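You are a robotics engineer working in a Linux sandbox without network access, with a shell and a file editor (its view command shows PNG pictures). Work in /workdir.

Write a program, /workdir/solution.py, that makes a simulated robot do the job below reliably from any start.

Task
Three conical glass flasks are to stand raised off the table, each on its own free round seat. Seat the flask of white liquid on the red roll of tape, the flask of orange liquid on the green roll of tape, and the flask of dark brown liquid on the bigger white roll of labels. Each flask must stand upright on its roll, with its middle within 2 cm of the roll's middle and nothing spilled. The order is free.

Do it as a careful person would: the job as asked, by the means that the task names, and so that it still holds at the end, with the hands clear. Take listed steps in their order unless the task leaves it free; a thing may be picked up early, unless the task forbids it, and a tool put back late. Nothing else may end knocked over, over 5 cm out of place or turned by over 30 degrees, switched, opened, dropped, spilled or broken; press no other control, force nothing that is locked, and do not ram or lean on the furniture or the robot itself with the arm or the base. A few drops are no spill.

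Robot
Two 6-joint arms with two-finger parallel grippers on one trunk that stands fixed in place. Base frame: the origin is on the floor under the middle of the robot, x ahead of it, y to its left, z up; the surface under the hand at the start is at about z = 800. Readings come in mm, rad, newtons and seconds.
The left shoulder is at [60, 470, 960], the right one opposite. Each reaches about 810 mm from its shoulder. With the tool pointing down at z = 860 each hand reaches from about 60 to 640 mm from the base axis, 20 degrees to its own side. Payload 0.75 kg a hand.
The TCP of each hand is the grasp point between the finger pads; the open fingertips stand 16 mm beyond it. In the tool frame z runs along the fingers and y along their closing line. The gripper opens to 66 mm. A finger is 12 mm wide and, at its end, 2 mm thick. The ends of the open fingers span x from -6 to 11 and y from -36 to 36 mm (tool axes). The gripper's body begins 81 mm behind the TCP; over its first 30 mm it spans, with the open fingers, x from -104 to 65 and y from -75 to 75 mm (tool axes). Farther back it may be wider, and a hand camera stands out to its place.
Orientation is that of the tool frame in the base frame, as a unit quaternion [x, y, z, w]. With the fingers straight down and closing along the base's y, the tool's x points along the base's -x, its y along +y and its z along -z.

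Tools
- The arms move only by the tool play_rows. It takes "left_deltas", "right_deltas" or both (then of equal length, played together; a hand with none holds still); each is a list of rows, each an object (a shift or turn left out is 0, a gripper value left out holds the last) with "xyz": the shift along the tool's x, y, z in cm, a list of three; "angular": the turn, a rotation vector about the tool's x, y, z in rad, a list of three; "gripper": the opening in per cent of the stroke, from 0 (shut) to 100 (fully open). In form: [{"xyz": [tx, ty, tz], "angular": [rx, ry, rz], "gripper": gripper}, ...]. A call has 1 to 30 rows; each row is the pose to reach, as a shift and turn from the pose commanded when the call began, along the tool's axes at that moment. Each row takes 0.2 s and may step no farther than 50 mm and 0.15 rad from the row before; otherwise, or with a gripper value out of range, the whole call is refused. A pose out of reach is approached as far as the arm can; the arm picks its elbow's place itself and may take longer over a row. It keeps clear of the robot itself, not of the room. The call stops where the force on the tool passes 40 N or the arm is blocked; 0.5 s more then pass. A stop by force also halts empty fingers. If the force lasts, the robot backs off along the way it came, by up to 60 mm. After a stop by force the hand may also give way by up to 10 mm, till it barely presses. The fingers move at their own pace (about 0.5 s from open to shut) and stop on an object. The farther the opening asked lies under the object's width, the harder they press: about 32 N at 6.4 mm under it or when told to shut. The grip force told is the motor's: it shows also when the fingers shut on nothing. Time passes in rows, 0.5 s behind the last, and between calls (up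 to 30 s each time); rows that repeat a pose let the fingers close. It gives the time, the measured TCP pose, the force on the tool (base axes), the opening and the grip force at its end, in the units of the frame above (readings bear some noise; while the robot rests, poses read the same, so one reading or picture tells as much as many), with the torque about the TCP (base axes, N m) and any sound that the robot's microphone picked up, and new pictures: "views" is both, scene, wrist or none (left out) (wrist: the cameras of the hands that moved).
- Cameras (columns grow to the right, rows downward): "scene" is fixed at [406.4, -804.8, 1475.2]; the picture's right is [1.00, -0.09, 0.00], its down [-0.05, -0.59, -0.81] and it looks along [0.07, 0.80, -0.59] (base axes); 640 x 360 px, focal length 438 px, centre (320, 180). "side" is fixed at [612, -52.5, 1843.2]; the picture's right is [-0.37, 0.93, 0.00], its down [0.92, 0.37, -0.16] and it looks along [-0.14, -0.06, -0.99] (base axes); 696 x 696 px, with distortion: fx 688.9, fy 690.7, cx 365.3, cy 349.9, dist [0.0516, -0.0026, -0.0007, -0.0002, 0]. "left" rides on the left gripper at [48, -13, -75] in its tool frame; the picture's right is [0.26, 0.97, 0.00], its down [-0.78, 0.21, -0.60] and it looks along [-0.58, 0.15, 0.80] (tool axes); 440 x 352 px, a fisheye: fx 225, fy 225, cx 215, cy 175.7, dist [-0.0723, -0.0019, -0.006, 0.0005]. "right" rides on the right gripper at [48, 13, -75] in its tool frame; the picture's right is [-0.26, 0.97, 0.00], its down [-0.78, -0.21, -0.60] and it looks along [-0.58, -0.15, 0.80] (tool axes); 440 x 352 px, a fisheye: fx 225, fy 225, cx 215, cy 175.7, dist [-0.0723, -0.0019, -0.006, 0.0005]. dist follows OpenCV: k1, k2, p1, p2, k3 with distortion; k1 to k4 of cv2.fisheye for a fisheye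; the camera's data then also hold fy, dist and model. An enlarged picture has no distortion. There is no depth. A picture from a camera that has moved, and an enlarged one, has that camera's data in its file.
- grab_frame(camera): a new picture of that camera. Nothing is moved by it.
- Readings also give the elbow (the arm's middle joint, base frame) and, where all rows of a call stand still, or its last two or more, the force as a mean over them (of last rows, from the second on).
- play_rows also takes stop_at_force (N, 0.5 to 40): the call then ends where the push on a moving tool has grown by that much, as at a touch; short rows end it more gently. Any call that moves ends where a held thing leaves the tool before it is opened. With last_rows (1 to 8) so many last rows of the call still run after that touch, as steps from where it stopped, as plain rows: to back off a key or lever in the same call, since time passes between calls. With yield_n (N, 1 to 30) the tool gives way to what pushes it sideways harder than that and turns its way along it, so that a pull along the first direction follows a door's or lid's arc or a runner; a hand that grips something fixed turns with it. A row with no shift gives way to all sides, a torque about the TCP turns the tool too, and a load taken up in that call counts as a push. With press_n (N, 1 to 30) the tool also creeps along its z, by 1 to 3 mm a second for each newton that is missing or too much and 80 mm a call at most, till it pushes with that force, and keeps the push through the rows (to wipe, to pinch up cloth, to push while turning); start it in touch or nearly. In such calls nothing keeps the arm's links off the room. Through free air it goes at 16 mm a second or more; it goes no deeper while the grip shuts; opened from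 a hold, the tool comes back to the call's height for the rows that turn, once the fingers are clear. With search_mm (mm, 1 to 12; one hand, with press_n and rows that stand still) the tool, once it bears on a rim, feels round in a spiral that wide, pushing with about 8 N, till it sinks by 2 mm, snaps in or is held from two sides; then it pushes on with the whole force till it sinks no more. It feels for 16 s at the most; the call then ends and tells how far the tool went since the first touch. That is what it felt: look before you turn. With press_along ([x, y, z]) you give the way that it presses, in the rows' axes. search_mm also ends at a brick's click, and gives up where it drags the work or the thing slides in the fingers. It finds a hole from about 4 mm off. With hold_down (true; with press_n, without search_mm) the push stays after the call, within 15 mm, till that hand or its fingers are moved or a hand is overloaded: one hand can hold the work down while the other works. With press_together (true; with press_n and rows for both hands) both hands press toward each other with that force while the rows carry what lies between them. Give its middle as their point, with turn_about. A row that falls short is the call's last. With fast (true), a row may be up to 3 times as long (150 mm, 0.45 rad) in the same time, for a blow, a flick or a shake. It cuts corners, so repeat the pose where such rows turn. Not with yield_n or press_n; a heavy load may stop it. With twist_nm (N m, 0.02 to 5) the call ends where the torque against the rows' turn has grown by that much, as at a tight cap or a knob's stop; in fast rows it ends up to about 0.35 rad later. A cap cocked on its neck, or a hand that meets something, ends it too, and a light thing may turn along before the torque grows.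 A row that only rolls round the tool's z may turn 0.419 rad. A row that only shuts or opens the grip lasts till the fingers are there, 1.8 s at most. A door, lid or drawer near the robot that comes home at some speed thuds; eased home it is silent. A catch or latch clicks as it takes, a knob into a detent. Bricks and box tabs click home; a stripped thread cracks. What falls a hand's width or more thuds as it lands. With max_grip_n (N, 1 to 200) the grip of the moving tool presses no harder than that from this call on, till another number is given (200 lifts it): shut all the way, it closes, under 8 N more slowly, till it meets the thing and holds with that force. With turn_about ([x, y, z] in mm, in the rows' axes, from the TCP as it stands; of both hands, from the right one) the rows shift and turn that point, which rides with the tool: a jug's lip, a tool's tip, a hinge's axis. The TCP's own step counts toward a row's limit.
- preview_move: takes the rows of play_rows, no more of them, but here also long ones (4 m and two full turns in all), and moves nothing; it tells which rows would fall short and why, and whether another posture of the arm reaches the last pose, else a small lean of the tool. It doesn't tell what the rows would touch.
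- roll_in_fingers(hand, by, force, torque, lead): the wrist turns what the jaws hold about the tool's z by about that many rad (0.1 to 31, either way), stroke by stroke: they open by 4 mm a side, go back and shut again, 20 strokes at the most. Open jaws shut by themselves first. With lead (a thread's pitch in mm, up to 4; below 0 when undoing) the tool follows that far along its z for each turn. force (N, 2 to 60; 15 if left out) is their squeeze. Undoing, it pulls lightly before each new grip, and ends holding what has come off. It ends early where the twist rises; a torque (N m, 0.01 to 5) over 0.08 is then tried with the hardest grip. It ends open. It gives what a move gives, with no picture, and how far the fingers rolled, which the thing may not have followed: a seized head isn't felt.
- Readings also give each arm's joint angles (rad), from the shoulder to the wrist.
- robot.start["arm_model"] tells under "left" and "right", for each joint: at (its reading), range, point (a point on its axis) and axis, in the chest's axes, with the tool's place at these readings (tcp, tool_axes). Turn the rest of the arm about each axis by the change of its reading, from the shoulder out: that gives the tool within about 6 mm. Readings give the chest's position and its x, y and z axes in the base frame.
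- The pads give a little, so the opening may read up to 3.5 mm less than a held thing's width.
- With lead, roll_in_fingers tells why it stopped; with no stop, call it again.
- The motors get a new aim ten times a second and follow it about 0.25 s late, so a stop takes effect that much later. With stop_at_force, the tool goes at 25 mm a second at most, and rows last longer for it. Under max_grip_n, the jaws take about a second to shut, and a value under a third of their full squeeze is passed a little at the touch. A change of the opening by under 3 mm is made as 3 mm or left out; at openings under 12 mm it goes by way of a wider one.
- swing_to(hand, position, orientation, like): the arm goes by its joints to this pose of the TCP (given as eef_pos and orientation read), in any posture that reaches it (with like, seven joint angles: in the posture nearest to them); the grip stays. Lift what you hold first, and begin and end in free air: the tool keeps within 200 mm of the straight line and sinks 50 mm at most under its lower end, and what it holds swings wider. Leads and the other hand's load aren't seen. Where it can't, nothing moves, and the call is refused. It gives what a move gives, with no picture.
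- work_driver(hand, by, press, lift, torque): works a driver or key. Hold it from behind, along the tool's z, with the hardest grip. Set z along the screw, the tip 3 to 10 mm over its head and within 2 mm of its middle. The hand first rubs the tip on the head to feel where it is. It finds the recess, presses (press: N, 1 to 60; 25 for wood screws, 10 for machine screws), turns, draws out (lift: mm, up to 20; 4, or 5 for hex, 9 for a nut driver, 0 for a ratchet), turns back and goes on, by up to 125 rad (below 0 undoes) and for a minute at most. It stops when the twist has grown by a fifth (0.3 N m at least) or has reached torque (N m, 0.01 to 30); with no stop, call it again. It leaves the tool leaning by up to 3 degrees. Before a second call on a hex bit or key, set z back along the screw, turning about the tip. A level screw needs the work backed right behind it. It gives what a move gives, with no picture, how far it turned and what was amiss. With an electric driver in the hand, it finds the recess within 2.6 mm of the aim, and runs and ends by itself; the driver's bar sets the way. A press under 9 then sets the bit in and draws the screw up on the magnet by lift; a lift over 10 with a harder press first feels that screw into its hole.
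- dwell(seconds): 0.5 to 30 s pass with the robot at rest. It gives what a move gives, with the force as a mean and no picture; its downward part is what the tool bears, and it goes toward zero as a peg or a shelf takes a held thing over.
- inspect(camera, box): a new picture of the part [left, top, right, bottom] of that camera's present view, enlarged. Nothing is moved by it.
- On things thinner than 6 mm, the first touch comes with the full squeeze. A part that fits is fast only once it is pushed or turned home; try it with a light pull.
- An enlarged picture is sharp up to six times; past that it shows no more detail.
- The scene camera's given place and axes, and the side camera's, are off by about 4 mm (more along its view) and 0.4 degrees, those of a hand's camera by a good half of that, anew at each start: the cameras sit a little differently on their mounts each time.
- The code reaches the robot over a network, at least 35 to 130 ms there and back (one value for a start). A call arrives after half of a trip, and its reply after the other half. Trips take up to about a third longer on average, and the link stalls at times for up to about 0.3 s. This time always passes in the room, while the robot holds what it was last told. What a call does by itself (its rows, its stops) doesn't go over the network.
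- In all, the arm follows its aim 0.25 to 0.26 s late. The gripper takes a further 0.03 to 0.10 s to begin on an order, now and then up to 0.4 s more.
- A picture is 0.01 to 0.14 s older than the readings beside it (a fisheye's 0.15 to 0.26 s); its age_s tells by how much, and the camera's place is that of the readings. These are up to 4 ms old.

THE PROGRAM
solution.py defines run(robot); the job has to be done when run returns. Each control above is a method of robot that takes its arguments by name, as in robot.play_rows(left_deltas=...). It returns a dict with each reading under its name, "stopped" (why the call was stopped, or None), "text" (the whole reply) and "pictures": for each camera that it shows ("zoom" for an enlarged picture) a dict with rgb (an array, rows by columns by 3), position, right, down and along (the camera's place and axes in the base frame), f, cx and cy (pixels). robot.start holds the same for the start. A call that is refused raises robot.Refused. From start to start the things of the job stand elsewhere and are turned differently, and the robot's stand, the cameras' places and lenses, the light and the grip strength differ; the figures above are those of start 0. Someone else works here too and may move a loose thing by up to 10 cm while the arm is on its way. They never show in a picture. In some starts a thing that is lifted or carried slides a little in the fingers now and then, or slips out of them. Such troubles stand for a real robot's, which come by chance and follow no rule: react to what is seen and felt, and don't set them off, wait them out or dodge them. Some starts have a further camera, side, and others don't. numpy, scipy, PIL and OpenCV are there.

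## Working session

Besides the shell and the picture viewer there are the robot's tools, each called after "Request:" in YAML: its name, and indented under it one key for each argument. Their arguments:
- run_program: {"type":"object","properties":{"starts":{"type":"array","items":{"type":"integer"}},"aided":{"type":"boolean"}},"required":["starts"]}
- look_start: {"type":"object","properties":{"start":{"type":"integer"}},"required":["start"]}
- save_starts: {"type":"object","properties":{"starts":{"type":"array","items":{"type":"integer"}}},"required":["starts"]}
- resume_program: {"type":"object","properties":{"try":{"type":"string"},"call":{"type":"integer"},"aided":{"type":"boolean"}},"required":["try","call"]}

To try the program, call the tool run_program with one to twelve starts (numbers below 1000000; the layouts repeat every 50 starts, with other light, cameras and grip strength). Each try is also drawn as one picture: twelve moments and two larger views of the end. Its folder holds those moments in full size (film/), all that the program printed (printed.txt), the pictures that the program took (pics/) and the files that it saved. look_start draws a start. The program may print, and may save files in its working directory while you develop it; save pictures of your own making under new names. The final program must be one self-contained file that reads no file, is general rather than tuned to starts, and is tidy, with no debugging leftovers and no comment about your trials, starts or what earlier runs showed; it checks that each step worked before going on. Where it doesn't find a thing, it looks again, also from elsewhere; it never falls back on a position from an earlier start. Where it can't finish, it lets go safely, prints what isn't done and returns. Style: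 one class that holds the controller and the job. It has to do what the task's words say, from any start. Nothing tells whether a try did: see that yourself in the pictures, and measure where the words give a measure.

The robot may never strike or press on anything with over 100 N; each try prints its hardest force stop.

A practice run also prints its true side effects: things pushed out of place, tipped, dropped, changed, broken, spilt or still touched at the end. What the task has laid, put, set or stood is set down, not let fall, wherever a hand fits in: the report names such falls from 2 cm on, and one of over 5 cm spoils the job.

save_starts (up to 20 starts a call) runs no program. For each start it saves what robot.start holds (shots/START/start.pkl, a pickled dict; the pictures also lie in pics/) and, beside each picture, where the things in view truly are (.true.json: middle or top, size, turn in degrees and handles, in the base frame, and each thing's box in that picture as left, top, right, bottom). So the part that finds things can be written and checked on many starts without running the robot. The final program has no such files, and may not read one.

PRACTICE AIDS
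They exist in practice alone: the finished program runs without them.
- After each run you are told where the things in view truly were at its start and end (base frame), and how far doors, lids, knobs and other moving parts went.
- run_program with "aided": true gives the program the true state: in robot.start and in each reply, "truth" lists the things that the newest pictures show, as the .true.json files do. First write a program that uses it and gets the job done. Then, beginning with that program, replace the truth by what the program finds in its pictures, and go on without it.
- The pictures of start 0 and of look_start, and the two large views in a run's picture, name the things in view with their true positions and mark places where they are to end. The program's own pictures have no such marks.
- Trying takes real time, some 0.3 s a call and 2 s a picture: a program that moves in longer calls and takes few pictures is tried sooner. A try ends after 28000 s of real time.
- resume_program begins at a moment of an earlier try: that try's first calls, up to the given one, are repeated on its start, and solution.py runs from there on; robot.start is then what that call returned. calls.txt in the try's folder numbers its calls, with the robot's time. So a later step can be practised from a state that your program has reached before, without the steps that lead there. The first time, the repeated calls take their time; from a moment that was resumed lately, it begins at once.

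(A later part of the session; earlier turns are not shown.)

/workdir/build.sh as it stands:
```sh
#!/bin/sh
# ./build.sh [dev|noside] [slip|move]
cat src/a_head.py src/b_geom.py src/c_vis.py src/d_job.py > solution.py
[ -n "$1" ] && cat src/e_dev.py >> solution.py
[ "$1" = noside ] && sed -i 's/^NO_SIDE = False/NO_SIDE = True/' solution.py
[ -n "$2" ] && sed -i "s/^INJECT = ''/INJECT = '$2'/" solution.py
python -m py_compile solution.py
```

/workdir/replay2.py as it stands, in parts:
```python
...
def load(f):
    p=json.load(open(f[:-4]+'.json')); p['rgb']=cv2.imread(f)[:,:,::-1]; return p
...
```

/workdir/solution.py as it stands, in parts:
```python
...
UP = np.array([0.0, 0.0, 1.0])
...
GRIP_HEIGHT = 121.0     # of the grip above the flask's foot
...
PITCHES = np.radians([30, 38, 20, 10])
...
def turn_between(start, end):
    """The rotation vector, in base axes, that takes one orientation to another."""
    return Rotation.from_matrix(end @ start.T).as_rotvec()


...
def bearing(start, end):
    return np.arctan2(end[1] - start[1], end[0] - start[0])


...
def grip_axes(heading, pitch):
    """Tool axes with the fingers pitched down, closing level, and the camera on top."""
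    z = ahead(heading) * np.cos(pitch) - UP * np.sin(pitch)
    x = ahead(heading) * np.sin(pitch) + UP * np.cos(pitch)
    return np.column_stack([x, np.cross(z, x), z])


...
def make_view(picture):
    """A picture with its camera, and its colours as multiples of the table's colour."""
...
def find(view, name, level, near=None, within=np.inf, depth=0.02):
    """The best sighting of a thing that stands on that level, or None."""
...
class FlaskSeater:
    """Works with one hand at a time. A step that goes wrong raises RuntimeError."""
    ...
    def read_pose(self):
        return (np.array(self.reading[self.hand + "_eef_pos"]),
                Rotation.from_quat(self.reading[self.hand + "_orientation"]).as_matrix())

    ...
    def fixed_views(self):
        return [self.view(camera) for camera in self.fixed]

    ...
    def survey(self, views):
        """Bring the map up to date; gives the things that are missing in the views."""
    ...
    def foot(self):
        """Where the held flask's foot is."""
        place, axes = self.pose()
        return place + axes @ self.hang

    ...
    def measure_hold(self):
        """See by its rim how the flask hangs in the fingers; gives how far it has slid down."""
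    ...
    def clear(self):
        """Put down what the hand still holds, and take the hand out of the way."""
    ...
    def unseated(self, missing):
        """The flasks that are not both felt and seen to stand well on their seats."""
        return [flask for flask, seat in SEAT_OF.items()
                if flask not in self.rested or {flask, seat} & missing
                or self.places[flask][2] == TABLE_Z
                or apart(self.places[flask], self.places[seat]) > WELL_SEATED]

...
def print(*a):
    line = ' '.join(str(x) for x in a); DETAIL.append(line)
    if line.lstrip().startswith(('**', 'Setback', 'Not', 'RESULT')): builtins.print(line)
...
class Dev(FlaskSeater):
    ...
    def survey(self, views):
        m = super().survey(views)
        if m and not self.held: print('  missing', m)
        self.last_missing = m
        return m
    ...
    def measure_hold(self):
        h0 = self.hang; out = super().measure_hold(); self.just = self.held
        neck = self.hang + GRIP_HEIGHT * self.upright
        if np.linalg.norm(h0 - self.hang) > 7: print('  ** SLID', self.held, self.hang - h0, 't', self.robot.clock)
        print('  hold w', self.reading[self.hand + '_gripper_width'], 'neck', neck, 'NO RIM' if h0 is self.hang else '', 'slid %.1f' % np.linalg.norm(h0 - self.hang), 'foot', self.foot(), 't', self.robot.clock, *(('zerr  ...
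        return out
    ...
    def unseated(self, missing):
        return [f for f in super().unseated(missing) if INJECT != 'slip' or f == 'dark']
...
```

Request:
run_program:
  starts: [36,1,16,21,44,5,29,9,17,20,3,12]
  aided: true

```text
start 36: the program ran to its end; ended at 49 s after 61 calls; force stops 0; side effects: none; picture: runs/031_start36/film.png
truly, at the start (base frame, mm): conical flask middle [420.0, 150.0, 872.0], turned 180.0 degrees; insulating tape middle [598.0, 193.0, 809.0], turned -108.0 degrees; conical flask middle [420.0, 0.0, 872.0], turned 180.0 degrees; insulating tape middle [584.0, 56.0, 809.0], turned 144.0 degrees; conical flask middle [420.0, -150.0, 872.0], turned 180.0 degrees; label roll middle [531.0, -62.0, 820.0], turned 0.0 degrees
truly, at the end (base frame, mm): conical flask middle [420.0, 150.0, 872.0], turned 180.0 degrees; insulating tape middle [598.0, 193.0, 809.0], turned -108.0 degrees; conical flask middle [420.0, 0.0, 872.0], turned 180.0 degrees; insulating tape middle [584.0, 56.0, 809.0], turned 144.0 degrees; conical flask middle [525.0, -62.0, 912.0], turned -177.0 degrees; label roll middle [531.0, -62.0, 820.0], turned 0.0 degrees; cross screwdriver middle [550.0, -500.0, 815.0], turned -170.0 degrees; pliers middle [550.0, -428.0, 808.0], turned -5.0 degrees
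  ** INJECT slip dark to 41 row -1 t 33.0
  ** SLID dark [-17.5   0.1  12.5] t 35.3
Setback of the right hand: the flask has slid in the fingers
  ** push begins dark off 47 z 4 tilt 6 w 36.0 slide 20.0 held dark t 36.5
  ** push ends dark off 2 z 1 tilt 0 w 65.9 slide 19.9 held None t 42.3
RESULT white: 183 (est 183) z 0 tilt 0; orange: 173 (est 173) z 0 tilt 0; dark: 6 (est 5) z 40 tilt 0; t 49.1

start 1: the program ran to its end; ended at 55 s after 62 calls; force stops 0; side effects: none; picture: runs/031_start1/film.png
truly, at the start (base frame, mm): conical flask middle [420.0, 150.0, 872.0], turned 180.0 degrees; insulating tape middle [470.0, 267.0, 809.0], turned 112.0 degrees; conical flask middle [420.0, 0.0, 872.0], turned 180.0 degrees; insulating tape middle [581.0, 24.0, 809.0], turned -67.0 degrees; conical flask middle [420.0, -150.0, 872.0], turned 180.0 degrees; label roll middle [551.0, -288.0, 820.0], turned -76.0 degrees
truly, at the end (base frame, mm): conical flask middle [420.0, 150.0, 872.0], turned 180.0 degrees; insulating tape middle [470.0, 267.0, 809.0], turned 112.0 degrees; conical flask middle [420.0, 0.0, 872.0], turned 180.0 degrees; insulating tape middle [581.0, 24.0, 809.0], turned -67.0 degrees; conical flask middle [549.0, -288.0, 912.0], turned 160.0 degrees; label roll middle [550.0, -288.0, 820.0], turned -77.0 degrees; cross screwdriver middle [550.0, -500.0, 815.0], turned -170.0 degrees; pliers middle [550.0, -428.0, 808.0], turned -5.0 degrees
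  ** INJECT slip dark to 41 row 0 t 37.6
  ** SLID dark [-19.1  -0.4  12.7] t 40.3
Setback of the right hand: the flask has slid in the fingers
  ** push begins dark off 46 z 3 tilt 4 w 35.5 slide 21.4 held dark t 41.6
  ** push ends dark off 1 z 0 tilt 0 w 65.4 slide 21.5 held None t 48.4
RESULT white: 127 (est 128) z 0 tilt 0; orange: 163 (est 163) z 0 tilt 0; dark: 1 (est 1) z 40 tilt 0; t 54.3

start 16: the program ran to its end; ended at 53 s after 65 calls; force stops 0; side effects: none; picture: runs/031_start16/film.png
truly, at the start (base frame, mm): conical flask middle [420.0, 100.0, 872.0], turned 180.0 degrees; insulating tape middle [544.0, 30.0, 809.0], turned 91.0 degrees; conical flask middle [420.0, -50.0, 872.0], turned 180.0 degrees; insulating tape middle [551.0, -70.0, 809.0], turned -45.0 degrees; conical flask middle [420.0, -200.0, 872.0], turned 180.0 degrees; label roll middle [590.0, -345.0, 820.0], turned -88.0 degrees; pliers middle [550.0, -478.0, 808.0], turned -5.0 degrees; cross screwdriver middle [550.0, -550.0, 815.0], turned -170.0 degrees
truly, at the end (base frame, mm): conical flask middle [420.0, 100.0, 872.0], turned 180.0 degrees; insulating tape middle [544.0, 30.0, 809.0], turned 91.0 degrees; conical flask middle [420.0, -50.0, 872.0], turned 180.0 degrees; insulating tape middle [551.0, -70.0, 809.0], turned -45.0 degrees; conical flask middle [587.0, -349.0, 912.0], turned 155.0 degrees; label roll middle [589.0, -345.0, 820.0], turned -88.0 degrees; cross screwdriver middle [550.0, -550.0, 815.0], turned -170.0 degrees; pliers middle [550.0, -478.0, 808.0], turned -5.0 degrees; sponge middle [450.0, 840.0, 816.0]; tongs middle [646.0, 665.0, 815.0], turned -175.0 degrees
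  ** INJECT slip dark to 0 row -2 t 38.3
  ** SLID dark [-16.3   0.9  13.3] t 40.1
Setback of the right hand: the flask has slid in the fingers
  ** push begins dark off 7 z 5 tilt 7 w 35.1 slide 19.0 held dark t 41.4
  ** push ends dark off 4 z 0 tilt 0 w 66.0 slide 16.8 held None t 47.0
RESULT white: 142 (est 141) z 0 tilt 0; orange: 133 (est 131) z 0 tilt 0; dark: 4 (est 7) z 40 tilt 0; t 52.8

start 21: the program ran to its end; ended at 50 s after 61 calls; force stops 0; side effects: none; picture: runs/031_start21/film.png
truly, at the start (base frame, mm): conical flask middle [470.0, 100.0, 872.0], turned -180.0 degrees; insulating tape middle [649.0, 42.0, 809.0], turned -93.0 degrees; conical flask middle [470.0, -50.0, 872.0], turned -180.0 degrees; insulating tape middle [642.0, -86.0, 809.0], turned -159.0 degrees; conical flask middle [470.0, -200.0, 872.0], turned -180.0 degrees; label roll middle [628.0, -205.0, 820.0], turned 109.0 degrees
truly, at the end (base frame, mm): conical flask middle [470.0, 100.0, 872.0], turned -180.0 degrees; insulating tape middle [649.0, 42.0, 809.0], turned -93.0 degrees; conical flask middle [470.0, -50.0, 872.0], turned -180.0 degrees; insulating tape middle [642.0, -86.0, 809.0], turned -159.0 degrees; conical flask middle [625.0, -206.0, 912.0], turned 174.0 degrees; label roll middle [628.0, -205.0, 820.0], turned 109.0 degrees; pliers middle [600.0, -478.0, 808.0], turned -5.0 degrees; cross screwdriver middle [600.0, -550.0, 815.0], turned -170.0 degrees
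  ** INJECT slip dark to 41 row 0 t 33.2
  ** SLID dark [-15.9  -0.3   7.9] t 35.9
Setback of the right hand: the flask has slid in the fingers
  ** push begins dark off 45 z 1 tilt 1 w 33.2 slide 16.4 held dark t 37.0
  ** push ends dark off 3 z 0 tilt 0 w 66.0 slide 16.3 held None t 43.4
RESULT white: 188 (est 187) z 0 tilt 0; orange: 176 (est 175) z 0 tilt 0; dark: 3 (est 2) z 40 tilt 0; t 49.8

start 44: the program ran to its end; ended at 57 s after 65 calls; force stops 0; side effects: none; picture: runs/031_start44/film.png
truly, at the start (base frame, mm): conical flask middle [420.0, 50.0, 872.0], turned -180.0 degrees; insulating tape middle [555.0, 153.0, 809.0], turned -111.0 degrees; conical flask middle [420.0, -100.0, 872.0], turned -180.0 degrees; insulating tape middle [613.0, -4.0, 809.0], turned 57.0 degrees; conical flask middle [420.0, -250.0, 872.0], turned -180.0 degrees; label roll middle [706.0, -251.0, 820.0], turned -133.0 degrees; pliers middle [550.0, -528.0, 808.0], turned -5.0 degrees
truly, at the end (base frame, mm): conical flask middle [420.0, 50.0, 872.0], turned -180.0 degrees; insulating tape middle [555.0, 153.0, 809.0], turned -111.0 degrees; conical flask middle [420.0, -100.0, 872.0], turned -180.0 degrees; insulating tape middle [613.0, -4.0, 809.0], turned 57.0 degrees; conical flask middle [698.0, -255.0, 912.0], turned -162.0 degrees; label roll middle [706.0, -252.0, 820.0], turned -133.0 degrees; pliers middle [550.0, -528.0, 808.0], turned -5.0 degrees; cross screwdriver middle [550.0, -600.0, 815.0], turned -170.0 degrees; sponge middle [450.0, 790.0, 816.0]; tongs middle [645.0, 615.0, 815.0], turned -175.0 degrees
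  ** INJECT slip dark to 41 row -1 t 36.0
  ** SLID dark [-24.6  -2.    8.6] t 38.8
Setback of the right hand: the flask has slid in the fingers
  ** push begins dark off 54 z 6 tilt 7 w 31.9 slide 24.4 held dark t 40.0
  ** push ends dark off 4 z 0 tilt 0 w 66.0 slide 22.8 held None t 49.6
RESULT white: 170 (est 171) z 0 tilt 0; orange: 216 (est 216) z 0 tilt 0; dark: 9 (est 9) z 40 tilt 0; t 56.3

start 5: the program ran to its end; ended at 57 s after 63 calls; force stops 0; side effects: none; picture: runs/031_start5/film.png
truly, at the start (base frame, mm): conical flask middle [420.0, 200.0, 872.0], turned 180.0 degrees; insulating tape middle [520.0, 122.0, 809.0], turned 39.0 degrees; conical flask middle [420.0, 50.0, 872.0], turned 180.0 degrees; insulating tape middle [568.0, 33.0, 809.0], turned -179.0 degrees; conical flask middle [420.0, -100.0, 872.0], turned 180.0 degrees; label roll middle [524.0, -74.0, 820.0], turned 101.0 degrees
truly, at the end (base frame, mm): conical flask middle [420.0, 200.0, 872.0], turned 180.0 degrees; insulating tape middle [520.0, 122.0, 809.0], turned 39.0 degrees; conical flask middle [420.0, 50.0, 872.0], turned 180.0 degrees; insulating tape middle [568.0, 33.0, 809.0], turned -179.0 degrees; conical flask middle [523.0, -74.0, 912.0], turned -177.0 degrees; label roll middle [524.0, -74.0, 820.0], turned 101.0 degrees; cross screwdriver middle [550.0, -450.0, 815.0], turned -170.0 degrees; pliers middle [550.0, -378.0, 808.0], turned -5.0 degrees
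  ** INJECT slip dark to 41 row 0 t 38.7
  ** SLID dark [-14.8   0.3  11.9] t 41.5
Setback of the right hand: the flask has slid in the fingers
  ** push begins dark off 44 z 1 tilt 1 w 34.6 slide 14.8 held dark t 42.8
  ** push ends dark off 1 z 0 tilt 0 w 65.9 slide 14.8 held None t 49.2
RESULT white: 127 (est 126) z 0 tilt 0; orange: 149 (est 148) z 0 tilt 0; dark: 1 (est 0) z 40 tilt 0; t 56.2

start 29: the program ran to its end; ended at 51 s after 63 calls; force stops 0; side effects: none; picture: runs/031_start29/film.png
truly, at the start (base frame, mm): conical flask middle [420.0, 150.0, 872.0], turned 180.0 degrees; insulating tape middle [664.0, 161.0, 809.0], turned -35.0 degrees; conical flask middle [420.0, 0.0, 872.0], turned 180.0 degrees; insulating tape middle [539.0, 93.0, 809.0], turned 27.0 degrees; conical flask middle [420.0, -150.0, 872.0], turned 180.0 degrees; label roll middle [608.0, -130.0, 820.0], turned 23.0 degrees
truly, at the end (base frame, mm): conical flask middle [420.0, 150.0, 872.0], turned 180.0 degrees; insulating tape middle [664.0, 161.0, 809.0], turned -35.0 degrees; conical flask middle [420.0, 0.0, 872.0], turned 180.0 degrees; insulating tape middle [539.0, 93.0, 809.0], turned 27.0 degrees; conical flask middle [608.0, -133.0, 912.0], turned 176.0 degrees; label roll middle [607.0, -130.0, 820.0], turned 23.0 degrees; cross screwdriver middle [550.0, -500.0, 815.0], turned -170.0 degrees; pliers middle [550.0, -428.0, 808.0], turned -5.0 degrees
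  ** INJECT slip dark to 0 row -1 t 36.2
  ** SLID dark [-17.4   0.4  10.3] t 38.1
Setback of the right hand: the flask has slid in the fingers
  ** push begins dark off 4 z 2 tilt 3 w 33.8 slide 18.2 held dark t 39.3
  ** push ends dark off 3 z 0 tilt 0 w 65.5 slide 18.1 held None t 44.7
RESULT white: 244 (est 244) z 0 tilt 0; orange: 151 (est 151) z 0 tilt 0; dark: 3 (est 2) z 40 tilt 0; t 51.2

start 9: the program ran to its end; ended at 80 s after 104 calls; force stops 0; side effects: none; picture: runs/031_start9/film.png
truly, at the start (base frame, mm): conical flask middle [420.0, 150.0, 872.0], turned 180.0 degrees; insulating tape middle [598.0, 256.0, 809.0], turned -145.0 degrees; conical flask middle [420.0, 0.0, 872.0], turned 180.0 degrees; insulating tape middle [656.0, 61.0, 809.0], turned 76.0 degrees; conical flask middle [420.0, -150.0, 872.0], turned 180.0 degrees; label roll middle [649.0, -216.0, 820.0], turned -147.0 degrees
truly, at the end (base frame, mm): conical flask middle [420.0, 150.0, 872.0], turned 180.0 degrees; insulating tape middle [598.0, 256.0, 809.0], turned -145.0 degrees; conical flask middle [420.0, 0.0, 872.0], turned 180.0 degrees; insulating tape middle [656.0, 61.0, 809.0], turned 76.0 degrees; conical flask middle [644.0, -213.0, 912.0], turned 158.0 degrees; label roll middle [649.0, -216.0, 820.0], turned -147.0 degrees; cross screwdriver middle [550.0, -500.0, 815.0], turned -170.0 degrees; pliers middle [550.0, -428.0, 808.0], turned -5.0 degrees; sponge middle [450.0, 890.0, 816.0]
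  ** SLID dark [-21.2  -0.7   5.9] t 28.2
Setback of the right hand: the flask has slid in the fingers
  ** push begins dark off 168 z -39 tilt 1 w 31.0 slide 20.3 held dark t 29.4
  ** push ends dark off 168 z -39 tilt 1 w 31.0 slide 20.5 held dark t 29.4
  ** INJECT slip dark to 0 row 0 t 65.7
  ** SLID dark [-23.7  -0.8  12.4] t 67.9
Setback of the right hand: the flask has slid in the fingers
  ** push begins dark off 8 z 2 tilt 3 w 31.3 slide 22.5 held dark t 69.1
  ** push ends dark off 6 z 0 tilt 0 w 66.0 slide 20.5 held None t 74.1
RESULT white: 207 (est 208) z 0 tilt 0; orange: 244 (est 244) z 0 tilt 0; dark: 6 (est 6) z 40 tilt 0; t 80.4

start 17: the program ran to its end; ended at 52 s after 64 calls; force stops 0; side effects: none; picture: runs/031_start17/film.png
truly, at the start (base frame, mm): conical flask middle [420.0, 150.0, 872.0], turned -180.0 degrees; insulating tape middle [581.0, 185.0, 809.0], turned -117.0 degrees; conical flask middle [420.0, 0.0, 872.0], turned -180.0 degrees; insulating tape middle [537.0, 50.0, 809.0], turned 107.0 degrees; conical flask middle [420.0, -150.0, 872.0], turned -180.0 degrees; label roll middle [535.0, -260.0, 820.0], turned 6.0 degrees; pliers middle [550.0, -428.0, 808.0], turned -5.0 degrees
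truly, at the end (base frame, mm): conical flask middle [420.0, 150.0, 872.0], turned -180.0 degrees; insulating tape middle [581.0, 185.0, 809.0], turned -117.0 degrees; conical flask middle [420.0, 0.0, 872.0], turned -180.0 degrees; insulating tape middle [537.0, 50.0, 809.0], turned 107.0 degrees; conical flask middle [532.0, -260.0, 912.0], turned 161.0 degrees; label roll middle [534.0, -260.0, 820.0], turned 6.0 degrees; cross screwdriver middle [550.0, -500.0, 815.0], turned -170.0 degrees; pliers middle [550.0, -428.0, 808.0], turned -5.0 degrees
  ** INJECT slip dark to 41 row -1 t 35.9
  ** SLID dark [-18.   -1.7  12.2] t 38.2
Setback of the right hand: the flask has slid in the fingers
  ** push begins dark off 46 z 4 tilt 6 w 34.4 slide 18.6 held dark t 39.4
  ** push ends dark off 2 z 0 tilt 0 w 65.9 slide 17.4 held None t 45.8
RESULT white: 165 (est 165) z 0 tilt 0; orange: 127 (est 127) z 0 tilt 0; dark: 2 (est 1) z 40 tilt 0; t 51.9

start 20: the program ran to its end; ended at 51 s after 61 calls; force stops 0; side effects: none; picture: runs/031_start20/film.png
truly, at the start (base frame, mm): conical flask middle [420.0, 100.0, 872.0], turned 180.0 degrees; insulating tape middle [567.0, 193.0, 809.0], turned 50.0 degrees; conical flask middle [420.0, -50.0, 872.0], turned 180.0 degrees; insulating tape middle [591.0, -24.0, 809.0], turned 71.0 degrees; conical flask middle [420.0, -200.0, 872.0], turned 180.0 degrees; label roll middle [636.0, -224.0, 820.0], turned 41.0 degrees; pliers middle [550.0, -478.0, 808.0], turned -5.0 degrees
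truly, at the end (base frame, mm): conical flask middle [420.0, 100.0, 872.0], turned 180.0 degrees; insulating tape middle [567.0, 193.0, 809.0], turned 50.0 degrees; conical flask middle [420.0, -50.0, 872.0], turned 180.0 degrees; insulating tape middle [591.0, -24.0, 809.0], turned 71.0 degrees; conical flask middle [635.0, -226.0, 912.0], turned 167.0 degrees; label roll middle [636.0, -224.0, 820.0], turned 41.0 degrees; pliers middle [550.0, -478.0, 808.0], turned -5.0 degrees; cross screwdriver middle [550.0, -550.0, 815.0], turned -170.0 degrees; sponge middle [450.0, 840.0, 816.0]; tongs middle [646.0, 665.0, 815.0], turned -175.0 degrees
  ** INJECT slip dark to 41 row 0 t 35.2
  ** SLID dark [-19.8  -0.   13.8] t 37.8
Setback of the right hand: the flask has slid in the fingers
  ** push begins dark off 39 z 1 tilt 1 w 33.6 slide 23.2 held dark t 39.0
  ** push ends dark off 2 z 0 tilt 0 w 65.7 slide 22.1 held None t 44.7
RESULT white: 174 (est 174) z 0 tilt 0; orange: 173 (est 173) z 0 tilt 0; dark: 2 (est 1) z 40 tilt 0; t 51.1

start 3: the program ran to its end; ended at 59 s after 72 calls; force stops 0; side effects: none; picture: runs/031_start3/film.png
truly, at the start (base frame, mm): conical flask middle [470.0, 150.0, 872.0], turned -180.0 degrees; insulating tape middle [629.0, 162.0, 809.0], turned -101.0 degrees; conical flask middle [470.0, 0.0, 872.0], turned -180.0 degrees; insulating tape middle [623.0, 22.0, 809.0], turned -71.0 degrees; conical flask middle [470.0, -150.0, 872.0], turned -180.0 degrees; label roll middle [730.0, -215.0, 820.0], turned 139.0 degrees; pliers middle [600.0, -428.0, 808.0], turned -5.0 degrees
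truly, at the end (base frame, mm): conical flask middle [470.0, 150.0, 872.0], turned -180.0 degrees; insulating tape middle [629.0, 162.0, 809.0], turned -101.0 degrees; conical flask middle [470.0, 0.0, 872.0], turned -180.0 degrees; insulating tape middle [623.0, 22.0, 809.0], turned -71.0 degrees; conical flask middle [732.0, -226.0, 912.0], turned 180.0 degrees; label roll middle [730.0, -216.0, 820.0], turned 139.0 degrees; cross screwdriver middle [600.0, -500.0, 815.0], turned -170.0 degrees; pliers middle [600.0, -428.0, 808.0], turned -5.0 degrees
  ** INJECT slip dark to 41 row -2 t 38.3
  ** SLID dark [-17.5  -0.8   7.9] t 40.4
Setback of the right hand: the flask has slid in the fingers
  ** push begins dark off 47 z 4 tilt 6 w 33.2 slide 16.7 held dark t 41.6
  ** push ends dark off 10 z 0 tilt 0 w 65.9 slide 22.4 held None t 52.2
RESULT white: 159 (est 160) z 0 tilt 0; orange: 155 (est 155) z 0 tilt 0; dark: 10 (est 10) z 40 tilt 0; t 59.0

start 12: the program ran to its end; ended at 54 s after 65 calls; force stops 0; side effects: none; picture: runs/031_start12/film.png
truly, at the start (base frame, mm): conical flask middle [470.0, 200.0, 872.0], turned 180.0 degrees; insulating tape middle [671.0, 318.0, 809.0], turned 84.0 degrees; conical flask middle [470.0, 50.0, 872.0], turned 180.0 degrees; insulating tape middle [686.0, 111.0, 809.0], turned 98.0 degrees; conical flask middle [470.0, -100.0, 872.0], turned 180.0 degrees; label roll middle [521.0, -208.0, 820.0], turned 27.0 degrees
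truly, at the end (base frame, mm): conical flask middle [470.0, 200.0, 872.0], turned 180.0 degrees; insulating tape middle [671.0, 318.0, 809.0], turned 84.0 degrees; conical flask middle [470.0, 50.0, 872.0], turned 180.0 degrees; insulating tape middle [686.0, 111.0, 809.0], turned 98.0 degrees; conical flask middle [519.0, -210.0, 912.0], turned 166.0 degrees; label roll middle [521.0, -208.0, 820.0], turned 27.0 degrees; cross screwdriver middle [600.0, -450.0, 815.0], turned -170.0 degrees
  ** INJECT slip dark to 0 row -1 t 38.1
  ** SLID dark [-20.6  -1.2   9.5] t 40.3
Setback of the right hand: the flask has slid in the fingers
  ** push begins dark off 7 z 3 tilt 4 w 34.5 slide 21.3 held dark t 41.6
  ** push ends dark off 3 z 0 tilt 0 w 66.0 slide 20.5 held None t 47.5
RESULT white: 233 (est 233) z 0 tilt 0; orange: 224 (est 224) z 0 tilt 0; dark: 3 (est 2) z 40 tilt 0; t 53.7
```

```bash
cd /workdir && ./build.sh && cp solution.py final_v5.py && python - <<'EOF'
import json
j=json.load(open('runs/025_start6636/pics/000_side.json')); print(list(j))
EOF
ls shots | head -3; python - <<'EOF'
import pickle,glob
f=sorted(glob.glob('/workdir/shots/*/start.pkl'))[0]; s=pickle.load(open(f,'rb'))
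src=open('/workdir/final_v5.py').read()
src+=f'''

ARM_MODEL = {s['arm_model']!r}
def run(robot):
    first = robot.dwell(seconds=0.5)
    start = dict(first); start.setdefault("arm_model", robot.start.get("arm_model", ARM_MODEL)); start.setdefault("chest position", [0.1, 0, 960.0]); start["pictures"] = dict(side=1, scene=1)
    class R:
        Refused = robot.Refused
        def __getattr__(self, n): return getattr(robot, n)
    r = R(); r.start = start
    j = FlaskSeater(r); j.hand = "left"; j.aim = j.read_pose(); j.held = "dark"; j.rested = {{"white", "orange"}}
    j.places = {{k: np.array(v, float) for k, v in dict(white=(605, 197, 819), orange=(592, 57, 819), dark=(426, -148, 800), red=(603, 195, 800), green=(589, 58, 800), label=(536, -60, 800)).items()}}
    place, axes = j.read_pose(); true = grip_axes(bearing([0, 0], axes[:, 2]), PITCHES[0])
    j.skew["left"][:3] = turn_between(axes, true); j.upright = true.T @ UP; j.hang = -GRIP_HEIGHT * j.upright
    print("slide", j.measure_hold()); j.skew["left"][3:] = np.array([501, -86, 842.0]) - j.foot()
    j.trail = [np.array(p, float) for p in ((426, -148, 800), (426, -148, 816), (452, -128, 816), (466, -118, 856))]
    j.clear()
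    print("rested", j.rested, "unseated", j.unseated(j.survey(j.fixed_views())))
'''
open('/workdir/solution.py','w').write(src)
EOF
python -m py_compile solution.py
```

```text
['position', 'right', 'down', 'along', 'f', 'cx', 'cy', 'fy', 'dist', 'model', 'age_s']
0
1
10
```

Request:
resume_program:
  try: "025_start6636"
  call: 155

```text
start 6636: the program ran to its end; ended at 155 s after 18 calls; force stops 0; side effects: none; picture: runs/032_start6636/film.png
truly, at the start (base frame, mm): conical flask middle [420.0, 150.0, 872.0], turned 180.0 degrees; insulating tape middle [598.0, 193.0, 809.0], turned -108.0 degrees; conical flask middle [420.0, 0.0, 872.0], turned 180.0 degrees; insulating tape middle [584.0, 56.0, 809.0], turned 144.0 degrees; conical flask middle [420.0, -150.0, 872.0], turned 180.0 degrees; label roll middle [531.0, -62.0, 820.0], turned 0.0 degrees
truly, at the end (base frame, mm): conical flask middle [600.0, 195.0, 891.0], turned -169.0 degrees; conical flask middle [587.0, 55.0, 891.0], turned -166.0 degrees; conical flask middle [531.0, -59.0, 912.0], turned -165.0 degrees; label roll middle [531.0, -62.0, 820.0], turned 0.0 degrees; cross screwdriver middle [550.0, -500.0, 815.0], turned -170.0 degrees; pliers middle [550.0, -428.0, 808.0], turned -5.0 degrees
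slide 17.602699047666306
rested {'dark', 'orange', 'white'} unseated ['dark']
```

View /workdir/runs/032_start6636/film.png

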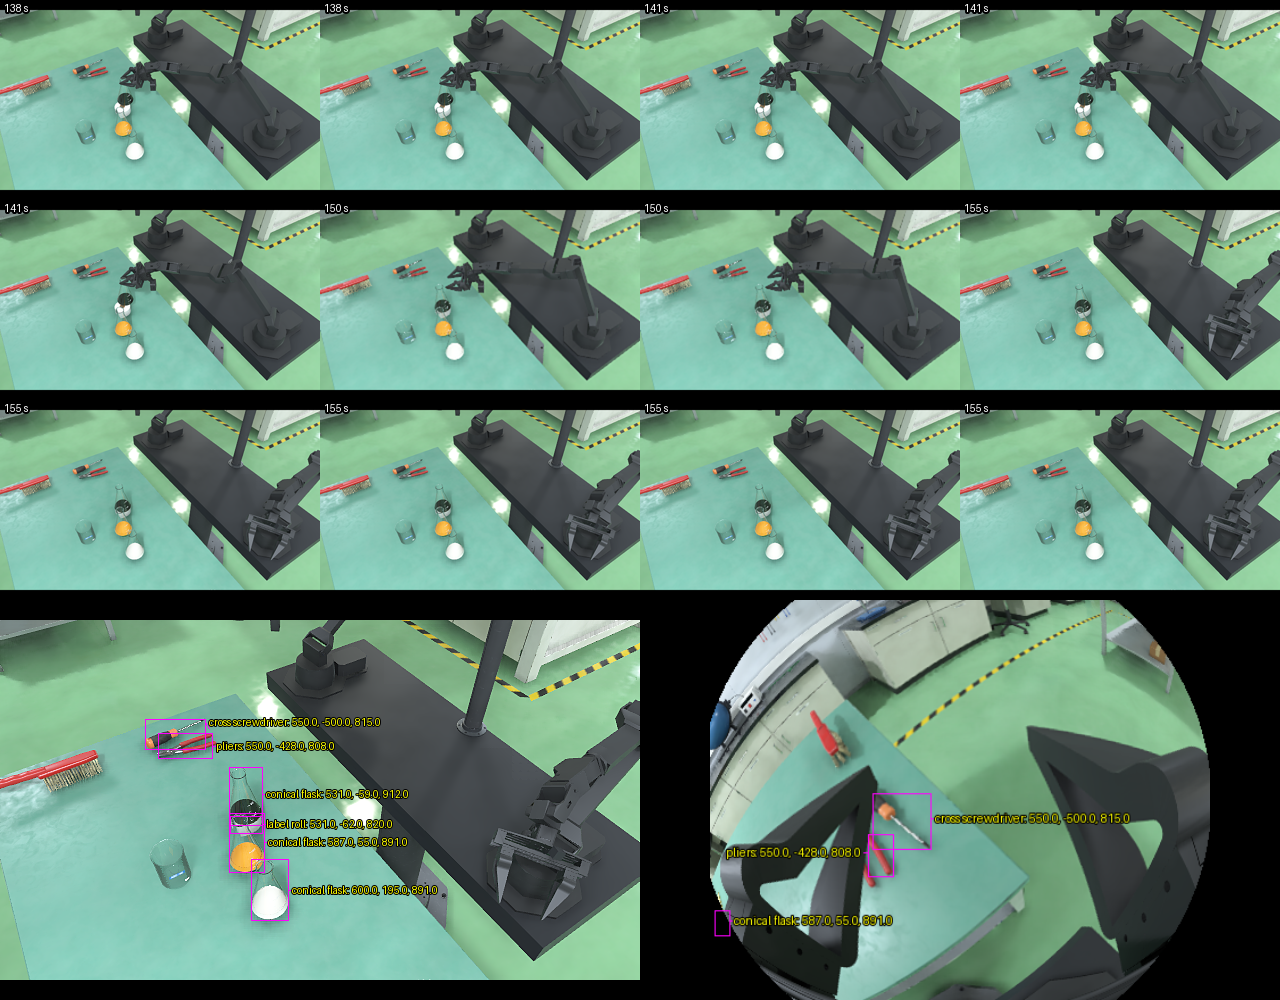

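```bash
cd /workdir && ./build.sh && cmp solution.py final_v5.py && ls runs/032_start6636/pics | grep png | tr '\n' ' '; python - <<'EOF'
import glob,json,cv2,numpy as np
import solution as S
np.set_printoptions(precision=1,suppress=True,linewidth=200)
def load(f):
    p=json.load(open(f[:-4]+'.json')); p['rgb']=cv2.imread(f)[:,:,::-1]; return p
d='runs/032_start6636/pics/'
V=[S.make_view(load(sorted(glob.glob(d+f'*_{c}.png'))[-1])) for c in('side','scene')]
for c,v in zip(('side','scene'),V):
    for n,l in (('dark',800),('dark',840),('label',800),('orange',819),('white',819)):
        s=S.find(v,n,l); print(c,n,l,None if s is None else (s['place'],round(s['support'],2),round(s['merit'],2)))
d='runs/025_start6636/pics/'
for f in ('006_side','007_scene'):
    v=S.make_view(load(d+f+'.png')); print(f,[(n,S.find(v,n,800)['place']) for n in('label','green','dark')])
EOF
```

```text
179_left.png 181_left.png 183_left.png 184_side.png 185_scene.png 187_left.png 191_left.png 197_side.png 198_scene.png side dark 800 (array([529.1, -57.6, 800. ]), np.float64(0.59), np.float64(1.14))
side dark 840 None
side label 800 None
side orange 819 (array([592.6,  56.9, 819. ]), np.float64(0.79), np.float64(1.71))
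side white 819 (array([605.9, 195.9, 819. ]), np.float64(0.81), np.float64(1.75))
scene dark 800 (array([521.2, -78.8, 800. ]), np.float64(0.93), np.float64(1.69))
scene dark 840 (array([533. , -45.4, 840. ]), np.float64(0.93), np.float64(1.71))
scene label 800 None
scene orange 819 (array([588.4,  67.6, 819. ]), np.float64(0.89), np.float64(1.87))
scene white 819 (array([601.5, 205.8, 819. ]), np.float64(0.89), np.float64(1.89))
006_side [('label', array([536.3, -60.3, 800. ])), ('green', array([589.4,  57.5, 800. ])), ('dark', array([ 426.5, -148.1,  800. ]))]
007_scene [('label', array([533.1, -50.4, 800. ])), ('green', array([585.4,  66.6, 800. ])), ('dark', array([ 423.3, -135.5,  800. ]))]
```

Request:
run_program:
  starts: [7700,7704,7708,7713,7717,7722,7727,7731,7736,7740,7744,7748]

```text
start 7700: the program ran to its end; ended at 142 s after 170 calls; force stops 0; side effects: none; picture: runs/033_start7700/film.png
truly, at the start (base frame, mm): conical flask middle [420.0, 50.0, 872.0], turned 180.0 degrees; insulating tape middle [670.0, 151.0, 809.0], turned 8.0 degrees; conical flask middle [420.0, -100.0, 872.0], turned 180.0 degrees; insulating tape middle [662.0, -98.0, 809.0], turned -16.0 degrees; conical flask middle [420.0, -250.0, 872.0], turned 180.0 degrees; label roll middle [668.0, -319.0, 820.0], turned 169.0 degrees
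truly, at the end (base frame, mm): conical flask middle [670.0, 152.0, 891.0], turned 178.0 degrees; insulating tape middle [667.0, 151.0, 809.0], turned 8.0 degrees; conical flask middle [665.0, -99.0, 891.0], turned -168.0 degrees; insulating tape middle [661.0, -97.0, 809.0], turned -15.0 degrees; conical flask middle [667.0, -317.0, 912.0], turned 164.0 degrees; label roll middle [668.0, -319.0, 820.0], turned 169.0 degrees; pliers middle [550.0, -528.0, 808.0], turned -5.0 degrees; cross screwdriver middle [550.0, -600.0, 815.0], turned -170.0 degrees; sponge middle [450.0, 790.0, 816.0]
All three flasks are seated.

start 7704: the program ran to its end; ended at 137 s after 164 calls; force stops 0; side effects: none; picture: runs/033_start7704/film.png
truly, at the start (base frame, mm): conical flask middle [420.0, 100.0, 872.0], turned -180.0 degrees; insulating tape middle [661.0, 105.0, 809.0], turned 128.0 degrees; conical flask middle [420.0, -50.0, 872.0], turned -180.0 degrees; insulating tape middle [525.0, -134.0, 809.0], turned 21.0 degrees; conical flask middle [420.0, -200.0, 872.0], turned -180.0 degrees; label roll middle [551.0, -293.0, 820.0], turned 44.0 degrees
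truly, at the end (base frame, mm): conical flask middle [663.0, 107.0, 891.0], turned 170.0 degrees; insulating tape middle [660.0, 104.0, 809.0], turned 128.0 degrees; conical flask middle [527.0, -134.0, 891.0], turned 167.0 degrees; insulating tape middle [526.0, -133.0, 809.0], turned 22.0 degrees; conical flask middle [551.0, -294.0, 912.0], turned 163.0 degrees; label roll middle [551.0, -293.0, 820.0], turned 44.0 degrees; pliers middle [550.0, -478.0, 808.0], turned -5.0 degrees; cross screwdriver middle [550.0, -550.0, 815.0], turned -170.0 degrees
All three flasks are seated.

start 7708: the program ran to its end; ended at 142 s after 166 calls; force stops 0; side effects: none; picture: runs/033_start7708/film.png
truly, at the start (base frame, mm): conical flask middle [420.0, 100.0, 872.0], turned 180.0 degrees; insulating tape middle [529.0, 58.0, 809.0], turned 79.0 degrees; conical flask middle [420.0, -50.0, 872.0], turned 180.0 degrees; insulating tape middle [548.0, -64.0, 809.0], turned 0.0 degrees; conical flask middle [420.0, -200.0, 872.0], turned 180.0 degrees; label roll middle [620.0, -263.0, 820.0], turned 80.0 degrees
truly, at the end (base frame, mm): conical flask middle [529.0, 58.0, 891.0], turned -177.0 degrees; conical flask middle [548.0, -67.0, 891.0], turned 170.0 degrees; conical flask middle [619.0, -261.0, 912.0], turned 164.0 degrees; label roll middle [620.0, -263.0, 820.0], turned 80.0 degrees; pliers middle [550.0, -478.0, 808.0], turned -5.0 degrees; cross screwdriver middle [550.0, -550.0, 815.0], turned -170.0 degrees; sponge middle [450.0, 840.0, 816.0]
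All three flasks are seated.

start 7713: the program ran to its end; ended at 152 s after 184 calls; force stops 0; side effects: none; picture: runs/033_start7713/film.png
truly, at the start (base frame, mm): conical flask middle [470.0, 100.0, 872.0], turned -180.0 degrees; insulating tape middle [560.0, 173.0, 809.0], turned -81.0 degrees; conical flask middle [470.0, -50.0, 872.0], turned -180.0 degrees; insulating tape middle [657.0, -98.0, 809.0], turned -5.0 degrees; conical flask middle [470.0, -200.0, 872.0], turned -180.0 degrees; label roll middle [641.0, -263.0, 820.0], turned 54.0 degrees; pliers middle [600.0, -478.0, 808.0], turned -5.0 degrees; cross screwdriver middle [600.0, -550.0, 815.0], turned -170.0 degrees
truly, at the end (base frame, mm): conical flask middle [561.0, 172.0, 891.0], turned -170.0 degrees; insulating tape middle [561.0, 172.0, 809.0], turned -81.0 degrees; conical flask middle [653.0, -98.0, 891.0], turned -172.0 degrees; insulating tape middle [657.0, -97.0, 809.0], turned -7.0 degrees; conical flask middle [643.0, -263.0, 912.0], turned 166.0 degrees; label roll middle [641.0, -263.0, 820.0], turned 54.0 degrees; pliers middle [600.0, -478.0, 808.0], turned -5.0 degrees; cross screwdriver middle [600.0, -550.0, 815.0], turned -170.0 degrees
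All three flasks are seated.

start 7717: the program ran to its end; ended at 138 s after 166 calls; force stops 0; side effects: none; picture: runs/033_start7717/film.png
truly, at the start (base frame, mm): conical flask middle [420.0, 150.0, 872.0], turned 180.0 degrees; insulating tape middle [581.0, 185.0, 809.0], turned -117.0 degrees; conical flask middle [420.0, 0.0, 872.0], turned 180.0 degrees; insulating tape middle [537.0, 50.0, 809.0], turned 107.0 degrees; conical flask middle [420.0, -150.0, 872.0], turned 180.0 degrees; label roll middle [535.0, -260.0, 820.0], turned 6.0 degrees; pliers middle [550.0, -428.0, 808.0], turned -5.0 degrees
truly, at the end (base frame, mm): conical flask middle [582.0, 186.0, 891.0], turned -168.0 degrees; insulating tape middle [583.0, 185.0, 809.0], turned -118.0 degrees; conical flask middle [535.0, 53.0, 891.0], turned -163.0 degrees; insulating tape middle [538.0, 51.0, 809.0], turned 106.0 degrees; conical flask middle [536.0, -262.0, 912.0], turned 162.0 degrees; label roll middle [535.0, -260.0, 820.0], turned 6.0 degrees; cross screwdriver middle [550.0, -500.0, 815.0], turned -170.0 degrees; pliers middle [550.0, -428.0, 808.0], turned -5.0 degrees
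All three flasks are seated.

start 7722: the program ran to its end; ended at 141 s after 168 calls; force stops 0; side effects: none; picture: runs/033_start7722/film.png
truly, at the start (base frame, mm): conical flask middle [420.0, 50.0, 872.0], turned 180.0 degrees; insulating tape middle [672.0, 102.0, 809.0], turned -35.0 degrees; conical flask middle [420.0, -100.0, 872.0], turned 180.0 degrees; insulating tape middle [646.0, -83.0, 809.0], turned 163.0 degrees; conical flask middle [420.0, -250.0, 872.0], turned 180.0 degrees; label roll middle [601.0, -201.0, 820.0], turned -139.0 degrees
truly, at the end (base frame, mm): conical flask middle [670.0, 99.0, 891.0], turned 174.0 degrees; insulating tape middle [671.0, 101.0, 809.0], turned -36.0 degrees; conical flask middle [646.0, -82.0, 891.0], turned -165.0 degrees; insulating tape middle [646.0, -83.0, 809.0], turned 162.0 degrees; conical flask middle [602.0, -203.0, 912.0], turned 176.0 degrees; label roll middle [601.0, -201.0, 820.0], turned -139.0 degrees; pliers middle [550.0, -528.0, 808.0], turned -5.0 degrees; cross screwdriver middle [550.0, -600.0, 815.0], turned -170.0 degrees; sponge middle [450.0, 790.0, 816.0]
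All three flasks are seated.

start 7727: the program ran to its end; ended at 196 s after 243 calls; force stops 0; side effects: none; picture: runs/033_start7727/film.png
truly, at the start (base frame, mm): conical flask middle [420.0, 150.0, 872.0], turned -180.0 degrees; insulating tape middle [595.0, 88.0, 809.0], turned 89.0 degrees; conical flask middle [420.0, 0.0, 872.0], turned -180.0 degrees; insulating tape middle [652.0, -78.0, 809.0], turned -164.0 degrees; conical flask middle [420.0, -150.0, 872.0], turned -180.0 degrees; label roll middle [544.0, -191.0, 820.0], turned -11.0 degrees
truly, at the end (base frame, mm): conical flask middle [597.0, 89.0, 891.0], turned -175.0 degrees; insulating tape middle [595.0, 89.0, 809.0], turned 90.0 degrees; conical flask middle [653.0, -78.0, 891.0], turned 167.0 degrees; insulating tape middle [650.0, -79.0, 809.0], turned -164.0 degrees; conical flask middle [544.0, -193.0, 912.0], turned 167.0 degrees; label roll middle [544.0, -191.0, 820.0], turned -11.0 degrees; cross screwdriver middle [550.0, -500.0, 815.0], turned -170.0 degrees; pliers middle [550.0, -428.0, 808.0], turned -5.0 degrees
Setback of the left hand: the flask has slid in the fingers
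Setback of the right hand: the flask has slid in the fingers
All three flasks are seated.

start 7731: the program ran to its end; ended at 136 s after 166 calls; force stops 0; side effects: none; picture: runs/033_start7731/film.png
truly, at the start (base frame, mm): conical flask middle [420.0, 150.0, 872.0], turned 180.0 degrees; insulating tape middle [520.0, 124.0, 809.0], turned -137.0 degrees; conical flask middle [420.0, 0.0, 872.0], turned 180.0 degrees; insulating tape middle [578.0, -26.0, 809.0], turned -54.0 degrees; conical flask middle [420.0, -150.0, 872.0], turned 180.0 degrees; label roll middle [595.0, -207.0, 820.0], turned -3.0 degrees
truly, at the end (base frame, mm): conical flask middle [521.0, 123.0, 891.0], turned -175.0 degrees; insulating tape middle [522.0, 122.0, 809.0], turned -137.0 degrees; conical flask middle [577.0, -30.0, 891.0], turned 164.0 degrees; insulating tape middle [577.0, -26.0, 809.0], turned -54.0 degrees; conical flask middle [595.0, -212.0, 912.0], turned 164.0 degrees; label roll middle [595.0, -207.0, 820.0], turned -3.0 degrees; cross screwdriver middle [550.0, -500.0, 815.0], turned -170.0 degrees; pliers middle [550.0, -428.0, 808.0], turned -5.0 degrees
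All three flasks are seated.

start 7736: the program ran to its end; ended at 146 s after 167 calls; force stops 0; side effects: none; picture: runs/033_start7736/film.png
truly, at the start (base frame, mm): conical flask middle [420.0, 150.0, 872.0], turned 180.0 degrees; insulating tape middle [598.0, 193.0, 809.0], turned -108.0 degrees; conical flask middle [420.0, 0.0, 872.0], turned 180.0 degrees; insulating tape middle [584.0, 56.0, 809.0], turned 144.0 degrees; conical flask middle [420.0, -150.0, 872.0], turned 180.0 degrees; label roll middle [531.0, -62.0, 820.0], turned 0.0 degrees
truly, at the end (base frame, mm): conical flask middle [599.0, 193.0, 891.0], turned -166.0 degrees; insulating tape middle [599.0, 192.0, 809.0], turned -107.0 degrees; conical flask middle [587.0, 54.0, 891.0], turned -164.0 degrees; insulating tape middle [579.0, 54.0, 809.0], turned 144.0 degrees; conical flask middle [532.0, -61.0, 912.0], turned -167.0 degrees; label roll middle [531.0, -62.0, 820.0], turned 0.0 degrees; cross screwdriver middle [550.0, -500.0, 815.0], turned -170.0 degrees; pliers middle [550.0, -428.0, 808.0], turned -5.0 degrees
All three flasks are seated.

start 7740: the program ran to its end; ended at 143 s after 163 calls; force stops 0; side effects: none; picture: runs/033_start7740/film.png
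truly, at the start (base frame, mm): conical flask middle [420.0, 150.0, 872.0], turned -180.0 degrees; insulating tape middle [614.0, 103.0, 809.0], turned 114.0 degrees; conical flask middle [420.0, 0.0, 872.0], turned -180.0 degrees; insulating tape middle [530.0, -35.0, 809.0], turned 7.0 degrees; conical flask middle [420.0, -150.0, 872.0], turned -180.0 degrees; label roll middle [595.0, -168.0, 820.0], turned 145.0 degrees; pliers middle [550.0, -428.0, 808.0], turned -5.0 degrees; cross screwdriver middle [550.0, -500.0, 815.0], turned -170.0 degrees
truly, at the end (base frame, mm): conical flask middle [617.0, 101.0, 891.0], turned -179.0 degrees; conical flask middle [531.0, -36.0, 891.0], turned 170.0 degrees; insulating tape middle [531.0, -36.0, 809.0], turned 7.0 degrees; conical flask middle [595.0, -170.0, 912.0], turned 167.0 degrees; label roll middle [595.0, -168.0, 820.0], turned 145.0 degrees; cross screwdriver middle [550.0, -500.0, 815.0], turned -170.0 degrees; pliers middle [550.0, -428.0, 808.0], turned -5.0 degrees
All three flasks are seated.

start 7744: the program ran to its end; ended at 144 s after 163 calls; force stops 0; side effects: none; picture: runs/033_start7744/film.png
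truly, at the start (base frame, mm): conical flask middle [420.0, 50.0, 872.0], turned 180.0 degrees; insulating tape middle [555.0, 153.0, 809.0], turned -111.0 degrees; conical flask middle [420.0, -100.0, 872.0], turned 180.0 degrees; insulating tape middle [613.0, -4.0, 809.0], turned 57.0 degrees; conical flask middle [420.0, -250.0, 872.0], turned 180.0 degrees; label roll middle [706.0, -251.0, 820.0], turned -133.0 degrees; pliers middle [550.0, -528.0, 808.0], turned -5.0 degrees
truly, at the end (base frame, mm): conical flask middle [554.0, 151.0, 891.0], turned -160.0 degrees; insulating tape middle [555.0, 152.0, 809.0], turned -110.0 degrees; conical flask middle [613.0, -3.0, 891.0], turned 180.0 degrees; insulating tape middle [615.0, -6.0, 809.0], turned 56.0 degrees; conical flask middle [707.0, -250.0, 912.0], turned -176.0 degrees; label roll middle [706.0, -251.0, 820.0], turned -133.0 degrees; pliers middle [550.0, -528.0, 808.0], turned -5.0 degrees; cross screwdriver middle [550.0, -600.0, 815.0], turned -170.0 degrees
All three flasks are seated.

start 7748: the program ran to its end; ended at 138 s after 171 calls; force stops 0; side effects: none; picture: runs/033_start7748/film.png
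truly, at the start (base frame, mm): conical flask middle [420.0, 150.0, 872.0], turned 180.0 degrees; insulating tape middle [555.0, 197.0, 809.0], turned 169.0 degrees; conical flask middle [420.0, 0.0, 872.0], turned 180.0 degrees; insulating tape middle [643.0, -54.0, 809.0], turned 57.0 degrees; conical flask middle [420.0, -150.0, 872.0], turned 180.0 degrees; label roll middle [577.0, -240.0, 820.0], turned 54.0 degrees
truly, at the end (base frame, mm): conical flask middle [557.0, 196.0, 891.0], turned -168.0 degrees; conical flask middle [642.0, -52.0, 891.0], turned -177.0 degrees; insulating tape middle [644.0, -54.0, 809.0], turned 57.0 degrees; conical flask middle [578.0, -239.0, 912.0], turned 162.0 degrees; label roll middle [577.0, -240.0, 820.0], turned 54.0 degrees; cross screwdriver middle [550.0, -500.0, 815.0], turned -170.0 degrees; pliers middle [550.0, -428.0, 808.0], turned -5.0 degrees
All three flasks are seated.
```

```bash
cd /workdir && cmp solution.py final_v5.py && echo same && wc -l solution.py && ls runs | tail -20 && grep -n "open(\|pickle\|truth\|imwrite\|\.save" solution.py
```

```text
same
1044 solution.py
031_start21
031_start29
031_start3
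031_start36
031_start44
031_start5
031_start9
032_start6636
033_start7700
033_start7704
033_start7708
033_start7713
033_start7717
033_start7722
033_start7727
033_start7731
033_start7736
033_start7740
033_start7744
033_start7748
```

```bash
cd /workdir && ls runs/033_start7727 && cat runs/033_start7727/printed.txt | head -60
```

```text
calls.txt
film
film.png
pics
printed.txt
solution.py
Setback of the left hand: the flask has slid in the fingers
Setback of the right hand: the flask has slid in the fingers
All three flasks are seated.
```

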